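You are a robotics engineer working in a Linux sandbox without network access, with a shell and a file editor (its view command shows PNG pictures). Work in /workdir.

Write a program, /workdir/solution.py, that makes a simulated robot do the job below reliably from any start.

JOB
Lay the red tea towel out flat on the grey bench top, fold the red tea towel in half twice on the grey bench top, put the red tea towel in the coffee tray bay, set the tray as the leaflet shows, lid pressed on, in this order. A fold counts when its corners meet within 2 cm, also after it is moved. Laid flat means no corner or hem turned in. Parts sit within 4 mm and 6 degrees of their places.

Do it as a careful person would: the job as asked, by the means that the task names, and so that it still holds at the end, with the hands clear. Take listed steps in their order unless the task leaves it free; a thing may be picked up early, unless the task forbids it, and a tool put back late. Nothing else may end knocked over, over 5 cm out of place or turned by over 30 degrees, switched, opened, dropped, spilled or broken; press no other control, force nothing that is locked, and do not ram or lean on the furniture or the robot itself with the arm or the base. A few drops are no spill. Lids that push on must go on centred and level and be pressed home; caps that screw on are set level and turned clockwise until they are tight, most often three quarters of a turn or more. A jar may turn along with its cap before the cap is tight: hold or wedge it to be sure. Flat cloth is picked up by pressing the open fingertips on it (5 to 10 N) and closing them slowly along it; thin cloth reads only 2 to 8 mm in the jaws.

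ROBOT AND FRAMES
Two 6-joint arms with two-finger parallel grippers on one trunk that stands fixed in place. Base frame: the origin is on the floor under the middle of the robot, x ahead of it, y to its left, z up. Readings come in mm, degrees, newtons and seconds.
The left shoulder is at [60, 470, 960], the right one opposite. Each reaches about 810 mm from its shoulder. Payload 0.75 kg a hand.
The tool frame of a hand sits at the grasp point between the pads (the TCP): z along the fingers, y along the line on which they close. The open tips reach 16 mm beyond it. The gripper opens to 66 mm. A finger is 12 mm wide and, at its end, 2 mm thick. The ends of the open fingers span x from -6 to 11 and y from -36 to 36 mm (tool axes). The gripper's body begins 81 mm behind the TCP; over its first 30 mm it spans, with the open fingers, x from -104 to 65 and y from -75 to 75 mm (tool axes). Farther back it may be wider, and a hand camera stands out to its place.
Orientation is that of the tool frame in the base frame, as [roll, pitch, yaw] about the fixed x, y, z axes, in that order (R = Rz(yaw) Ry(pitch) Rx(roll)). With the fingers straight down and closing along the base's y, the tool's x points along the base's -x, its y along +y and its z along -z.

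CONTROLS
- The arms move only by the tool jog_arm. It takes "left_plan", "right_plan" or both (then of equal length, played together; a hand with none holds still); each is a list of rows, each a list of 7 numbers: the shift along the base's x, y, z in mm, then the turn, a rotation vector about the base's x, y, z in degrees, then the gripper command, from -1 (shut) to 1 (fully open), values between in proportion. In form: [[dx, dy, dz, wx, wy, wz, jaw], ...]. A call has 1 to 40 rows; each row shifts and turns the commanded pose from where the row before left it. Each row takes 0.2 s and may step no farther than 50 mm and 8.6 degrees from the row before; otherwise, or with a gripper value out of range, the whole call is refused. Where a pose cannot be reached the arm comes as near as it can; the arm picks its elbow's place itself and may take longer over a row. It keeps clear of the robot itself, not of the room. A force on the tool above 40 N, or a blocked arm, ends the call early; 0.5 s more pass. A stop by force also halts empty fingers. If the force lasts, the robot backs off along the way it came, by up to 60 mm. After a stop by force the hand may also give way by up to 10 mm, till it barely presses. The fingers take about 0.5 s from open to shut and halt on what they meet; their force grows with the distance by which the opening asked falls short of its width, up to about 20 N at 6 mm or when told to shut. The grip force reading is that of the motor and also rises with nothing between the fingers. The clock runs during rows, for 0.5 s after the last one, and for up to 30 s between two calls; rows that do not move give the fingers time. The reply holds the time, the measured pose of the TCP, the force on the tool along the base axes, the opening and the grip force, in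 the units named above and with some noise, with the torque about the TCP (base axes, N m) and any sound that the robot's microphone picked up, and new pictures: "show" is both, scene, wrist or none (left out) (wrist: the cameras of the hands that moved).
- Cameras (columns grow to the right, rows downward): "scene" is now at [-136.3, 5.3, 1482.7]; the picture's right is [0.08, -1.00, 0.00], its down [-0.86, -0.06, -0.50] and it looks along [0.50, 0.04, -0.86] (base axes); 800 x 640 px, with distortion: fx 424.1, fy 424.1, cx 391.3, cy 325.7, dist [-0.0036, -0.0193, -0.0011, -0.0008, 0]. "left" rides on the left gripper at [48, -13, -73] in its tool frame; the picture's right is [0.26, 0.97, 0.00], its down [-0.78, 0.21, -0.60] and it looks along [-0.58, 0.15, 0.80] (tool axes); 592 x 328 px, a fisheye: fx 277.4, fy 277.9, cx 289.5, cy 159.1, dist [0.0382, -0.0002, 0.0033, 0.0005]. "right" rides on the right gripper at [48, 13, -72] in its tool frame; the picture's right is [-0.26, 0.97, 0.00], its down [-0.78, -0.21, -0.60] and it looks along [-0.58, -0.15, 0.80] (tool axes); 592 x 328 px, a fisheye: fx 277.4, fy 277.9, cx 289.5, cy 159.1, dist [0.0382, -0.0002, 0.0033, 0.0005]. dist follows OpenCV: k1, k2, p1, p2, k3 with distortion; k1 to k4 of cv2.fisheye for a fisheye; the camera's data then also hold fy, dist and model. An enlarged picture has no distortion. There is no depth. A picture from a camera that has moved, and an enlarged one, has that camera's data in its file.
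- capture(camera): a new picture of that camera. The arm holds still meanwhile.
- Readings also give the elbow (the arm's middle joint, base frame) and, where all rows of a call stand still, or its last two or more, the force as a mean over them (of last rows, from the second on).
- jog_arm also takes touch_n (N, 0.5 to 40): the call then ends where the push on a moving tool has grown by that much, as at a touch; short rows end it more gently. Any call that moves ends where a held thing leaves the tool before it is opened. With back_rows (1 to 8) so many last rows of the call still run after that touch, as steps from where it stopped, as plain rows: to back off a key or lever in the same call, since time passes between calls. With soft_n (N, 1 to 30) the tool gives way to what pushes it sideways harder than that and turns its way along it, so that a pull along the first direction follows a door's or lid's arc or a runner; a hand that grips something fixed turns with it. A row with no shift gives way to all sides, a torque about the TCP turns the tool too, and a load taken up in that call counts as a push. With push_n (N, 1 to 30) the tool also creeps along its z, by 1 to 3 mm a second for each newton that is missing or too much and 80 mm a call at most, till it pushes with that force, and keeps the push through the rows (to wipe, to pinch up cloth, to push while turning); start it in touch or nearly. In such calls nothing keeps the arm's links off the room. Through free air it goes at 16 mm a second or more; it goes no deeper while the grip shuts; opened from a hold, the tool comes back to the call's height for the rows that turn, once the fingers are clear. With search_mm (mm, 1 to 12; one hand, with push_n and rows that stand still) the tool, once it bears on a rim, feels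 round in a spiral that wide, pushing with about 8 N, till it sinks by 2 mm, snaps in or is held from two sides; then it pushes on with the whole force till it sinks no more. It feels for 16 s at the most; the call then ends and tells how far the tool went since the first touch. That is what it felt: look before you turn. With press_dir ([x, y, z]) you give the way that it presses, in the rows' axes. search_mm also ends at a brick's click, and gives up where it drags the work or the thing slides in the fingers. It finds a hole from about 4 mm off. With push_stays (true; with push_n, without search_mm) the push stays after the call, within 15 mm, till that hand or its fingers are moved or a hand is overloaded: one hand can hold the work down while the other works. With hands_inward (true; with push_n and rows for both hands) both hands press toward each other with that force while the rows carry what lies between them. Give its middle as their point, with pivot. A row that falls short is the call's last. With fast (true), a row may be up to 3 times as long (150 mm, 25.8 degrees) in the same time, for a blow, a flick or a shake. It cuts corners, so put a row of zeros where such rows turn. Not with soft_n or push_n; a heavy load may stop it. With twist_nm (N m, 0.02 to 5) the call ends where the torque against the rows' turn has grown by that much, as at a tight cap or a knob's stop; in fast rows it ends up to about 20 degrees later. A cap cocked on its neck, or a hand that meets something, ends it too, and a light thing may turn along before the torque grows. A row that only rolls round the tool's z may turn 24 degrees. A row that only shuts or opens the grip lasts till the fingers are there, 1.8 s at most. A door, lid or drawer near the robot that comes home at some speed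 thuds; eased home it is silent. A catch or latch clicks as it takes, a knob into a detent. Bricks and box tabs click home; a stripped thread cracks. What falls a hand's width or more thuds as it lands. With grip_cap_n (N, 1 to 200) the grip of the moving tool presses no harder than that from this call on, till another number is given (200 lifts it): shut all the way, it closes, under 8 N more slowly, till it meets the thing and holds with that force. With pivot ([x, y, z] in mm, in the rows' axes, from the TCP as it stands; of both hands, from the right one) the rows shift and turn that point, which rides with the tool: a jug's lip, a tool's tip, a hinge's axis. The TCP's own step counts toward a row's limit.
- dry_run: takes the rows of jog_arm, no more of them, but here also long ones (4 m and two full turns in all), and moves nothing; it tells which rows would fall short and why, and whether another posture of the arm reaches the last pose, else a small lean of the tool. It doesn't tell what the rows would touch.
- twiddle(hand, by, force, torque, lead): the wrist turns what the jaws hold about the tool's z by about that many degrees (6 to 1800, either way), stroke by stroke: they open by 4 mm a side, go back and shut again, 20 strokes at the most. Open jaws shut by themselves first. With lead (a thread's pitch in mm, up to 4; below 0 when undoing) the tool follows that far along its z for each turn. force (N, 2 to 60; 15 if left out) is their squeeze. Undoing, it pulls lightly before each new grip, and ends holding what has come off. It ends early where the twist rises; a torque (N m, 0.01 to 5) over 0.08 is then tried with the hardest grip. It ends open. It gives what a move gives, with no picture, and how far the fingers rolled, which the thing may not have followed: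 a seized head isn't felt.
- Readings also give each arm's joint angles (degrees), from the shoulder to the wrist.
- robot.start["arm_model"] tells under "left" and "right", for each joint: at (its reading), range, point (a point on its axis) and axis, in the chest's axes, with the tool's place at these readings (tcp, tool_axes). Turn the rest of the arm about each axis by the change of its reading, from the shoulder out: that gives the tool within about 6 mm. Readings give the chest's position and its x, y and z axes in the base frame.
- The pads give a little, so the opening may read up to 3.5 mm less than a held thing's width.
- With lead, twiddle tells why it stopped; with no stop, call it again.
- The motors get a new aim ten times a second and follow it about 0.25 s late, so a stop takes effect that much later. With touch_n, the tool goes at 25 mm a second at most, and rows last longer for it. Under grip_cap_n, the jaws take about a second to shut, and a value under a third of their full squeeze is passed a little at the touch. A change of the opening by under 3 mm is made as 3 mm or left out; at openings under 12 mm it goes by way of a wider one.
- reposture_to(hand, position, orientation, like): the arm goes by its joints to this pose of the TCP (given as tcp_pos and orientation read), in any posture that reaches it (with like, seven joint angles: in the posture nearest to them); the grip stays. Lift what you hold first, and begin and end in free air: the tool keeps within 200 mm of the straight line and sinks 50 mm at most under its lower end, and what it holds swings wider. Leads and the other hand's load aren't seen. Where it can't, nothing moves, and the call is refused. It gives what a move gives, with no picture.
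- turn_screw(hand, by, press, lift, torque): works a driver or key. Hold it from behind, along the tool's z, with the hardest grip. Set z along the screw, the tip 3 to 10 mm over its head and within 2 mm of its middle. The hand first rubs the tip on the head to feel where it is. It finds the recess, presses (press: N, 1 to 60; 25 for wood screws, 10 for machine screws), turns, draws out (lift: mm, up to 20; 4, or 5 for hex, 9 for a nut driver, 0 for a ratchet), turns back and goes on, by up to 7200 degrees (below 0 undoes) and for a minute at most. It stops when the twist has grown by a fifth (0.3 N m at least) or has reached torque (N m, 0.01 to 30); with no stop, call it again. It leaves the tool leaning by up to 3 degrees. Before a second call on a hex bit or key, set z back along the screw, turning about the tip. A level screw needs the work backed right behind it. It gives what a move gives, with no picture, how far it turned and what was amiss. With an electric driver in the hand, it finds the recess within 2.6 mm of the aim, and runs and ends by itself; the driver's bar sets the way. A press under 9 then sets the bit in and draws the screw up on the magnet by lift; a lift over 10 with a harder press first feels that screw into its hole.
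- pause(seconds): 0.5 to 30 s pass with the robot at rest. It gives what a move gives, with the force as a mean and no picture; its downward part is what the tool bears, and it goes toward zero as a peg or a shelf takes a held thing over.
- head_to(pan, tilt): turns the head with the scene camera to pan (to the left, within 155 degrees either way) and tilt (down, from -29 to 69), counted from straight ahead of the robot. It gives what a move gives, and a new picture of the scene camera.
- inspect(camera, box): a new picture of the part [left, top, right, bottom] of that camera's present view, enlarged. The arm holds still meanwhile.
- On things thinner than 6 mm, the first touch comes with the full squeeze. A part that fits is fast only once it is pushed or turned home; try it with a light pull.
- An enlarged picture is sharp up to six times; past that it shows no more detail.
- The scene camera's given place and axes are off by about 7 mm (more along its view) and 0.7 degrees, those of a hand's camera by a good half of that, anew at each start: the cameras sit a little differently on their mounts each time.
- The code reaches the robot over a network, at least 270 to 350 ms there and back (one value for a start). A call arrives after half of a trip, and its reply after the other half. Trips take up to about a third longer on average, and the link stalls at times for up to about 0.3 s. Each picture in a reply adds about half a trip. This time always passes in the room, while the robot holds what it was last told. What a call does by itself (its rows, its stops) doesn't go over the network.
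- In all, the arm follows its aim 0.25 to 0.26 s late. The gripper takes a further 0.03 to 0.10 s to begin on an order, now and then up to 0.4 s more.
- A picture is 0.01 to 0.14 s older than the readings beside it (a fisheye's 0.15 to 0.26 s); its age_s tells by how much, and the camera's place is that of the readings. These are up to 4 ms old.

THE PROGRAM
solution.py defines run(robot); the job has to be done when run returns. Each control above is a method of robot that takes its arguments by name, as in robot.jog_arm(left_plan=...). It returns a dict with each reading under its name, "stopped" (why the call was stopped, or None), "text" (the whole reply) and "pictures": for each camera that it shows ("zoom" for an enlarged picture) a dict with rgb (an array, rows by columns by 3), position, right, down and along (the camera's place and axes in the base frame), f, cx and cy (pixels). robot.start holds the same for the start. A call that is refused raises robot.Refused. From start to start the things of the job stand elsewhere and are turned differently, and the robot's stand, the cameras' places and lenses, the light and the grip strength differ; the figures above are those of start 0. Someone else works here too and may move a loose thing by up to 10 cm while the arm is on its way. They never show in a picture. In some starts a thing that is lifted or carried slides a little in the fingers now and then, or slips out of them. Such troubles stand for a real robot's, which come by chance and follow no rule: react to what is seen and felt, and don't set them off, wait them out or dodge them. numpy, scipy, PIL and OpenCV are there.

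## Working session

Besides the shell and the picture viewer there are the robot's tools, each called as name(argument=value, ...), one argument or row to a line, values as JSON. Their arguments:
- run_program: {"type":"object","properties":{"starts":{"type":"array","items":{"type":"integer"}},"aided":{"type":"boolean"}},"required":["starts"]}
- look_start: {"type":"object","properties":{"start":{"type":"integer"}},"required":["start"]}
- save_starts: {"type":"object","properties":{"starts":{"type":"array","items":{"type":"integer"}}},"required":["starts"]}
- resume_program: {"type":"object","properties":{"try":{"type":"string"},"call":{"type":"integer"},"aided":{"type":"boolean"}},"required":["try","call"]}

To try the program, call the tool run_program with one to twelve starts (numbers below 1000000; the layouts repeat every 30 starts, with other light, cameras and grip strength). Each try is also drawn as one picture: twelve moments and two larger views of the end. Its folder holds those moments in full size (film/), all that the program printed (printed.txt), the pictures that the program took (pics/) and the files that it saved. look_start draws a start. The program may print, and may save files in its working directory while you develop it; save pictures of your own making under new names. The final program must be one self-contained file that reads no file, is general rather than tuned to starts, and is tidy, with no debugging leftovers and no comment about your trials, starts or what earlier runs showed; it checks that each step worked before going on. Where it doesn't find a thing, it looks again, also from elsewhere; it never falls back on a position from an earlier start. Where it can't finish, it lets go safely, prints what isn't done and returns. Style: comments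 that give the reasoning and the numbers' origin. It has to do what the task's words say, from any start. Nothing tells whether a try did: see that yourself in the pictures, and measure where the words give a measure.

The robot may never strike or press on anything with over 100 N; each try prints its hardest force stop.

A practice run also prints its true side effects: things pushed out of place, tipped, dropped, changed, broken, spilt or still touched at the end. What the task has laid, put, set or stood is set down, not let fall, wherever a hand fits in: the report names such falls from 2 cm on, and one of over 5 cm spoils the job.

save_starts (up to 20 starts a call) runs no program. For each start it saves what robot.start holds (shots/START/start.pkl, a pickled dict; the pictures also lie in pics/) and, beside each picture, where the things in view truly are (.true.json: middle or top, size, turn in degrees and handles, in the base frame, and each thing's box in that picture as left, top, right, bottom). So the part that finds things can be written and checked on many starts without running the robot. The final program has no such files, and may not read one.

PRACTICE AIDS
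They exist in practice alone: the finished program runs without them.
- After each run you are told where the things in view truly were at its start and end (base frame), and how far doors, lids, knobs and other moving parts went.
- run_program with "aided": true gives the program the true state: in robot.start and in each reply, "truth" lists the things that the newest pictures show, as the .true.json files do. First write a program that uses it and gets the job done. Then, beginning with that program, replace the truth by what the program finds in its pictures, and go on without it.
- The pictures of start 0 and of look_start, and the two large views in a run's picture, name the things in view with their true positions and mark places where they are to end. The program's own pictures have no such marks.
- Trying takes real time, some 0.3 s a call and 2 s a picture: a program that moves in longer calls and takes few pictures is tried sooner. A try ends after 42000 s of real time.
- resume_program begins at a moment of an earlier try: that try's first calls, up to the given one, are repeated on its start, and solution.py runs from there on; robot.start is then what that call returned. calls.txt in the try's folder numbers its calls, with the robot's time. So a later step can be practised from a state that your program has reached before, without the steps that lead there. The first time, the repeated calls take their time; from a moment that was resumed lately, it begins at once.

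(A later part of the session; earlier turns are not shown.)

View /workdir/tmp/m.png

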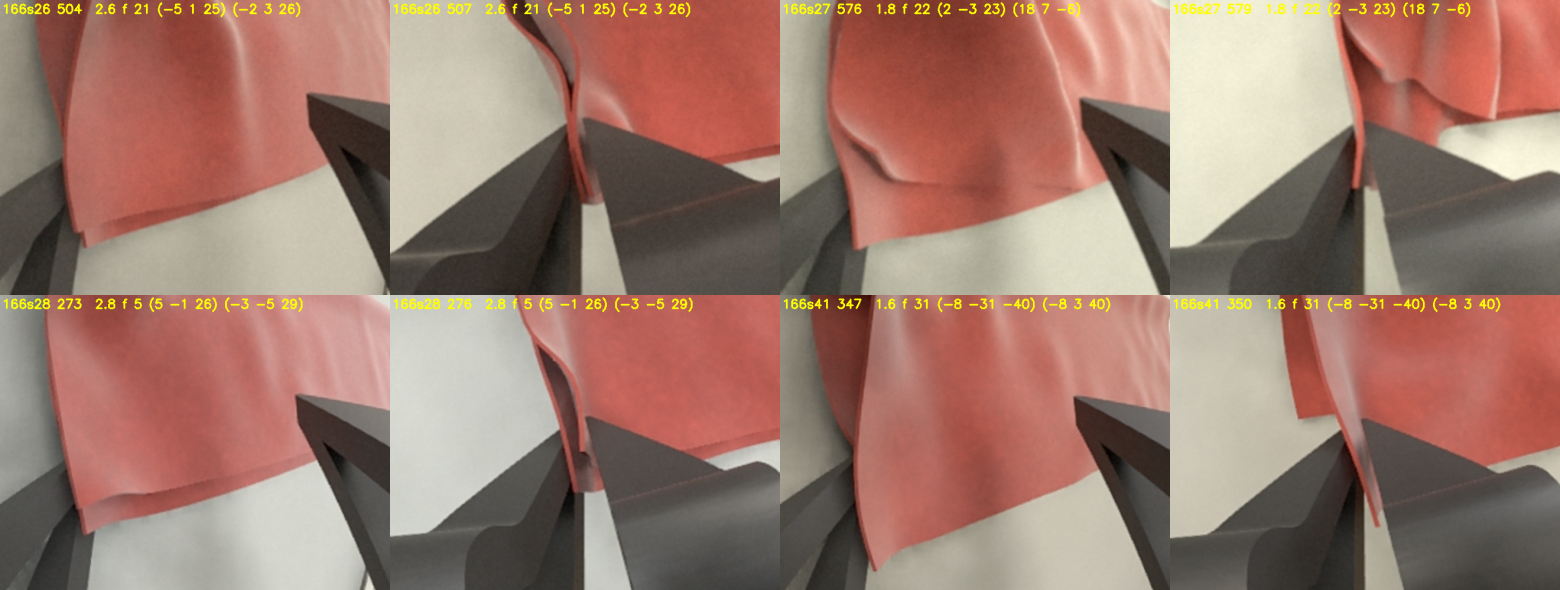

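```bash
cd /workdir && diff dev/old166/fold.py dev/fold.py | sed -n 1,175p | grep -n "along\|at(" ; sed -n '/^def scoop/,/^def sight_bay/p' dev/old166/fold.py
```

```text
93:<     """Take a corner of several layers by its faces: a finger goes under where the hem is raised, and runs along it."""
95:>     """Take a corner of two layers by its faces: a finger goes under where the hem is raised, and runs along it."""
101:<         arm.go(*at(entry, hem.depth + 2, floor + 2), step=6, **pressing(2))
103:>         arm.go(*at(entry, 21 + deeper, floor + 2), step=6, **pressing(2))
105:<         arm.move(at(entry - 10, hem.depth + 4, floor + 5), at(hem.along + 10, hem.depth, floor + 4), step=5)
108:>         arm.move(at(entry - 10, 23 + deeper, floor + 5), at(27 + deeper, 19 + deeper, floor + 4), step=5)
109:>         hem.along = 24 + np.clip(riding_corner(arm) - RIDE, -8, 8)
114:>         L(_n[0],'   scoop a%.0f w %.1f f %.0f'%(hem.along,arm.width,arm.bot.now['right_grasp_force'])) #D
131:>             hems[left].along = 11   # a pinch draws the closed edge toward the fingers
143:<     hems = {arm: Hem(corner.point, -arm.side * strip.v, u, along, depth)
144:<             for arm, corner, (along, depth) in zip(arms, strip.spread.quad(ahead), ((14, 27), (17, 19)))}
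152:<     start = flat(left.tips + right.tips) / 2
161:<     hems[left].along, hems[right].along = 20, 15
def scoop(arm, hem, R, entry):
    """Take a corner of several layers by its faces: a finger goes under where the hem is raised, and runs along it."""
    R = leaning(R, hem.inward, 45)

    def at(along, depth, z):
        return at_height(hem.corner + along * hem.leg + depth * hem.inward, z) - lower_finger(R), R
    for _ in range(3):
        arm.move(*travel(arm, *at(20, -25, BENCH + 35)), width=FULL_WIDTH, step=45)
        arm.calibrate()
        hem.align(arm.look(), 32)
        arm.go(*at(20, -20, BENCH + 15), width=SCOOP_WIDTH, step=12)
        arm.rows(still(arm, 8), **pressing(3))
        floor = lower_tip(arm)[2]
        hem.align(arm.look(), 20, lambda p: floor)
        arm.move(at(25, -25, floor + 25), at(entry - 4, -20, floor + 25), at(entry - 2, -10, floor + 2), step=8)
        arm.go(*at(entry, hem.depth + 2, floor + 2), step=6, **pressing(2))
        # The corner creeps some 10 mm toward the finger as it rides up on it.
        arm.move(at(entry - 10, hem.depth + 4, floor + 5), at(hem.along + 10, hem.depth, floor + 4), step=5)
        arm.look() #D
        shut_on_lower(arm)
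        if holding(arm):
            return
        arm.grip(SCOOP_WIDTH)
        arm.go(arm.p - 45 * arm.R[:, 2], step=12)
    raise Undone("the strip's corner could not be scooped up")


def second_fold(bot, site, strip):
    """Turn the strip's near end over onto its far one. Lifting it also draws the far one within reach."""
    arms, ahead, u = (bot.left, bot.right), strip.ahead, strip.u
    left, right = arms
    hems = {arm: Hem(corner.point, -arm.side * strip.v, u, along, depth)
            for arm, corner, (along, depth) in zip(arms, strip.spread.quad(ahead), ((14, 27), (17, 19)))}
    hems[left].rise = 25
    pinch(bot, {left: hems[left]}, {left: end_grip(left, ahead)}, thick=2)
    scoop(right, hems[right], end_grip(right, ahead), strip.width - 50)
    L(_n[0],'HELD 2') #D
    start = flat(left.tips + right.tips) / 2
    pair = Pair(bot, (left.tips - right.tips) @ strip.v + 4, {arm: end_grip(arm, 0) for arm in arms})
    bot.move({arm: arm.arc(*pair.pose(arm, at_height(start + arm.side * pair.span / 2 * strip.v, BENCH + 55), ahead, 0))
              for arm in arms}, step=10, twist=5)
    held(right,hems[right]) #D
    # The crease is to lie as near as the head still sees it, and as far right as the hand keeps off the crockery.
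    crease = vec(max(300, site.edge + 70), max(site.home[1] - 120, -125), BENCH)
    pair.go(*[(crease - back * u + up * UP, ahead, lean) for back, up, lean in ((15, 110, -7), (66, 175, -13), (30, 150, -18))], step=12)
    hems[left].along, hems[right].along = 20, 15
    corners, ahead = far_corners(bot, hems, crease + LENGTH / 2 * u, ahead, strip.width)
    end, u = sum(corner.grasp for corner in corners.values()) / 2, toward(ahead)
    pair.go(*[(at_height(end - short * u, BENCH + height), ahead, -22) for short, height in ((175, 135), (135, 95))], step=11)
    come_down(bot, pair, corners, ahead, -22, [(100, 70), (80, 60)], 35)
    come_down(bot, pair, corners, ahead, -22, [(62, 58), (46, 55), (31, 40), (19, 25)])
    bot.zoom(at_height(end-100*u,750),190); uv(bot,ahead,'  '); right.look() #D
    let_down(bot, arms, ahead)
    return Piece(site.towel(), ahead)


# ---------------------------------------------------------------------------
# Into the bay
# ---------------------------------------------------------------------------

def sight_bay(bot, site):
```

```bash
cd /workdir; cat runs/163_start55/printed.txt | tail -20; ls runs/163_start55 | head -30
```

```text
calls.txt
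dbg008.png
dbg010_386.jpg
dbg011_389.jpg
dbg012_391.jpg
dbg013_398.jpg
dbg014_401.jpg
dbg015_421.jpg
dbg016_438.jpg
dbg017_440.jpg
dbg018_443.jpg
dbg019_447.jpg
dbg020_454.jpg
dbg021_457.jpg
dbg022_506.jpg
dbg023_508.jpg
dbg024_511.jpg
dbg025_514.jpg
dbg026_522.jpg
dbg027_525.jpg
dbg028_552.jpg
dbg029_554.jpg
dbg030_557.jpg
dbg031_560.jpg
dbg032_562.jpg
dbg033_565.jpg
dbg034_567.jpg
dbg035_574.jpg
dbg036_577.jpg
dbg037_593.jpg
```

```bash
cd /workdir; sed -n '/=====/,$p' runs/163_start55/log.txt | head -70 | cut -c1-170
```

```text
385 sugar pot ===== [503.  -50.7  -2.6] su0.65 wh0.63 wh0.62 bl0.55 bl0.54 li0.51 mi0.47
   seen 0.67 [ 1.9 -1.  -2.  -1.  -0.1]
   plan [17.6 20.  39.8 54.8]
   first 0.50 [ 6.   5.3 -0.5 -0.5  2.9] [-3.7 -0.5 -0.8  0.  -0.2  0.1]
   second 0.45 [-1.8  2.8  0.1  1.4  0.4]
   at grip [-0.4  0.8 -0.1]
396 gripped 748.3 r p [ 525.6 -292.5  797.1] F [-1.2 -1.   3.2] w 48.4 32.9
   sight 0.27 [-3.5 -8.2  3.1] [ 2.9  3.5 -1.6]
   sight 0.23 [-3.8 -8.5  1.4] [ 2.9  3.4 -2.2]
   hand 0.44 scene 0.24 [-0.3 -0.4 -0.3  0.9 -0. ] [ 0.9 -0.2  0.8  4.7  1. ]
      true [-1.4 -1.  23.5]  tilt 1 3 ERR [-0.4  0.3  3.1]
418   down 10.8 27:2.3 25:1.2 24:0.9 25:0.3 25:2.1 23:2.5 21:2.0 16:0.8 12:0.5 11:0.5 11:1.4 11:1.4 11:1.4 11:1.2
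      true [ 1.6 -0.   9.5]  tilt 4 1 ERR [-1.1  0.7  1.3]
   sight 0.24 [-3.2 -9.1  0. ] [ 2.8  3.6 -2.4]
   hand 0.46 scene 0.29 [-0.8 -0.1  0.1 -3.5 -0.7] [-2.5 -0.  -1.1 -2.8  1.2]
      true [ 0.6 -0.  23.5]  tilt 4 5 ERR [-0.3 -0.5  0.8]
432   down -0.2 26:0.7 22:2.1 16:1.0 15:0.8 11:0.7 5:1.2 2:1.2 0:0.8
      true [-0.4  2.   0.5]  tilt 1 1 ERR [ 0.7 -1.6 -0.7]
   seen 0.66 [-0.1  0.8  0.3 -0.9  0. ]
439 lid ===== [503.  -50.6  -2.6] wh0.72 su0.64 wh0.61 bl0.55 bl0.52 li0.49 mi0.47
   seen 0.46 [-1.2  0.9  1.   0.5  1.2]
   plan [17.6 20.  30.1 54.8]
   first 0.37 [2.1 6.1 0.7 0.4 2.1] [-3.5 -0.6 -0.3  0.  -0.2  0.1]
   second 0.47 [-1.3  3.8  2.7  1.8  1.4]
   at grip [-1.6  1.4  0.1]
452 gripped 845.7 r p [ 522.4 -375.7  777.8] F [-1.6  0.   2.9] w 18.0 32.8
   sight 0.28 [-3.1 -7.8  2.5] [ 2.9  3.8 -1.9]
   sight 0.24 [-3.2 -8.4  2.8] [ 2.9  3.6 -2.1]
   hand 0.41 scene 0.20 [ 0.5 -0.2 -1.   1.  -0.5] [-0.9  2.2 -1.8  0.   5.6]
      true [-1.4 -2.  20.8] [820.0, 851.0] tilt 2 2 ERR [0.7 0.9 1.8]
476   down 2.5 24:0.3 22:0.8 23:1.9 20:0.8 18:0.3 16:0.1 14:0.7 12:1.8 13:2.0 12:0.1 9:0.2 6:1.2 4:2.5 4:3.1 4:4.1 3:2.5
      true [0.6 1.  2.8] [802.0, 832.0] tilt 1 2 ERR [-0.1  1.9 -0.3]
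   touch 4.3 15:1.8 13:1.7 11:1.7 7:1.9 5:1.9 5:1.4 4:0.9 5:1.5 5:1.9 4:1.5 4:0.9 4:1.4 4:1.0 [-0.4  0.8  8.1]
   press [-1.7 -1.5  4.3] [ 6.5  5.2 35. ]
      true [-1.4 -1.   2.8] [802.0, 833.0] tilt 1 0 ERR [ 1.4  1.  -2.8]
   seen 0.44 [-1.  -0.5  1.6 -1.5  0.2]
507 milk flask ===== [502.9 -50.6  -2.6] wh0.73 wh0.59 bl0.55 bl0.52 mi0.48 li0.41
   seen 0.49 [-1.3 -0.2 -0.4  0.5  0.1]
   plan [16.9 35.  35.  48.7]
   first 0.38 [  9.8  -1.3 -15.1   4.3  -2.8] [-3.9 -0.4 -0.4  0.  -0.1 -0. ]
   second 0.36 [-5.4  5.6  6.1 -2.4 -3.5]
   at grip [ 1.2 -0.8  3. ]
520 gripped 959.8 r p [ 669.6 -303.5  810. ] F [ 8.   1.2 -1.9] w 34.4 31.9
   sight 0.29 [  0.7 -10.2   2.8] [ 3.6  3.4 -2.4]
   sight 0.28 [  0.8 -11.9   1.7] [ 3.1  3.3 -3. ]
   hand 0.42 scene 0.23 [-0.2 -0.1  0.3 -0.2 -0.1] [-1.   0.3  1.4  3.7  0.9]
      true [-0.3 -3.1 26. ]  tilt 2 1 ERR [ 0.4 -0.6  1.4]
546   down -0.5 23:2.6 26:2.8 25:2.9 25:1.9 23:1.8 19:0.5 14:1.7 14:2.6 13:2.4 13:1.2 12:1.4 10:1.8 11:1.4 9:0.8 7:0.8 3:2.3 -0:2.5 -1:3.7
      true [1.7 2.9 2. ]  tilt 3 1 ERR [-1.1  1.5 -2.5]
   seen 0.56 [-2.   0.4  3.6  0.3 -0. ]
553 blue cup ===== [503.  -50.6  -2.5] wh0.63 wh0.61 mi0.56 bl0.55 bl0.54 li0.41
   seen 0.63 [ 0.5 -0.4 -0.5 -1.7 -1.3]
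   plan [17.6 20.  38.3 59.5]
   first 0.10 [-40.9  33.1  12.3  -2.3   1.3] [-3.7 -0.1 -0.8  0.  -0.2  0.1]
   VAIN
   seen 0.12 [-3.4  1.   0.1  5.8  0.5]
561 blue cup ===== [503.  -50.6  -2.6] wh0.61 wh0.60 bl0.57 bl0.56 mi0.56 li0.41
   seen 0.66 [-1.8  0.4  1.8 -0.7 -0.8]
   plan [17.6 20.  31.4 59.5]
   first 0.61 [ 1.7  5.7  0.2 -1.   2.4] [-3.3 -0.5  0.4  0.  -0.2  0.2]
   second 0.64 [-1.3  2.8 -0.  -0.5  0.4]
   at grip [ 0.2  0.1 -0.1]
572 gripped 1060.0 r p [ 519.6 -366.6  792.9] F [-0.6 -1.3  3.5] w 51.2 33.2
   sight 0.22 [-2.4 -7.3  4.4] [ 2.5  4.  -2.3]
   sight 0.22 [-3.  -7.4  3. ] [ 2.2  3.4 -2.5]
   hand 0.56 scene 0.35 [-0.3  0.3  0.1 -0.   0.2] [-1.1 -1.4 -1.6 -0.2 -0.3]
      true [-1.1 -2.1 22.5]  tilt 0 1 ERR [0.2 0.5 1.5]
587   down 1.1 24:1.9 18:3.6 15:1.1 11:0.6 8:1.8 7:1.3 6:1.2 1:1.6 1:1.2
      true [0.9 0.9 1.5]  tilt 2 1 ERR [-1.5  0.3 -0.4]
   seen 0.67 [-0.3 -0.2  0.8 -0.8  0.1]
```

```bash
cd /workdir && grep -l "LOST" runs/*/log.txt; echo; grep -l "ALL DONE" runs/*/log.txt | wc -l;  grep -l "ALL DONE" runs/*/log.txt | tr '\n' ' '; echo; grep -l "FAILED" runs/*/log.txt; grep -h -A2 "LOST" runs/*/log.txt | cut -c1-1200 | head; grep -c VAIN $(grep -l "ALL DONE" runs/*/log.txt) | tr '\n' ' '
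```

```text
runs/083_start9/log.txt

18
runs/070_start20/log.txt runs/071_start15/log.txt runs/071_start22/log.txt runs/071_start3/log.txt runs/076_start0/log.txt runs/076_start11/log.txt runs/076_start3/log.txt runs/076_start8/log.txt runs/083_start1/log.txt runs/083_start12/log.txt runs/083_start4/log.txt runs/163_start35/log.txt runs/163_start36/log.txt runs/163_start50/log.txt runs/163_start53/log.txt runs/163_start55/log.txt runs/163_start56/log.txt runs/163_start57/log.txt 
runs/069_start8/log.txt
runs/070_start8/log.txt
runs/071_start0/log.txt
runs/071_start11/log.txt
runs/071_start8/log.txt
LOST
[{'name': 'espresso cup', 'centre': [315.0, -348.0, 777.0], 'size': [54.0, 53.0, 58.0], 'yaw': -90.0, 'tilt': 0, 'foot_top_z': [748.0, 806.0]}, {'name': 'espresso cup', 'centre': [399.0, -348.0, 777.0], 'size': [54.0, 53.0, 58.0], 'yaw': -90.0, 'tilt': 0, 'foot_top_z': [748.0, 806.0]}, {'name': 'espresso cup', 'centre': [323.0, -441.0, 777.0], 'size': [54.0, 53.0, 58.0], 'yaw': -73.0, 'tilt': 0, 'foot_top_z': [748.0, 806.0]}, {'name': 'espresso cup', 'centre': [447.0, -428.0, 777.0], 'size': [54.0, 53.0, 58.0], 'yaw': 95.0, 'tilt': 0, 'foot_top_z': [748.0, 806.0]}, {'name': 'sugar pot', 'centre': [492.0, -308.0, 780.0], 'size': [51.0, 50.0, 62.0], 'yaw': -93.0, 'tilt': 33, 'foot_top_z': [740.0, 821.0]}, {'name': 'milk flask', 'centre': [546.0, -363.0, 786.0], 'size': [49.0, 48.0, 75.0], 'yaw': 88.0, 'tilt': 0, 'foot_top_z': [748.0, 823.0]}, {'name': 'sugar pot lid', 'centre': [545.0, -440.0, 762.0], 'size': [53.0, 53.0, 29.0], 'yaw': -10.0, 'tilt': 0, 'foot_top_z': [748.0, 777.0]}]
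   seen 0.20 [ 2.  -0.  -0.3 17.4 -2.4]
runs/070_start20/log.txt:0 runs/071_start15/log.txt:0 runs/071_start22/log.txt:0 runs/071_start3/log.txt:0 runs/076_start0/log.txt:1 runs/076_start11/log.txt:0 runs/076_start3/log.txt:0 runs/076_start8/log.txt:1 runs/083_start1/log.txt:0 runs/083_start12/log.txt:1 runs/083_start4/log.txt:0 runs/163_start35/log.txt:1 runs/163_start36/log.txt:0 runs/163_start50/log.txt:0 runs/163_start53/log.txt:0 runs/163_start55/log.txt:1 runs/163_start56/log.txt:0 runs/163_start57/log.txt:2 
```

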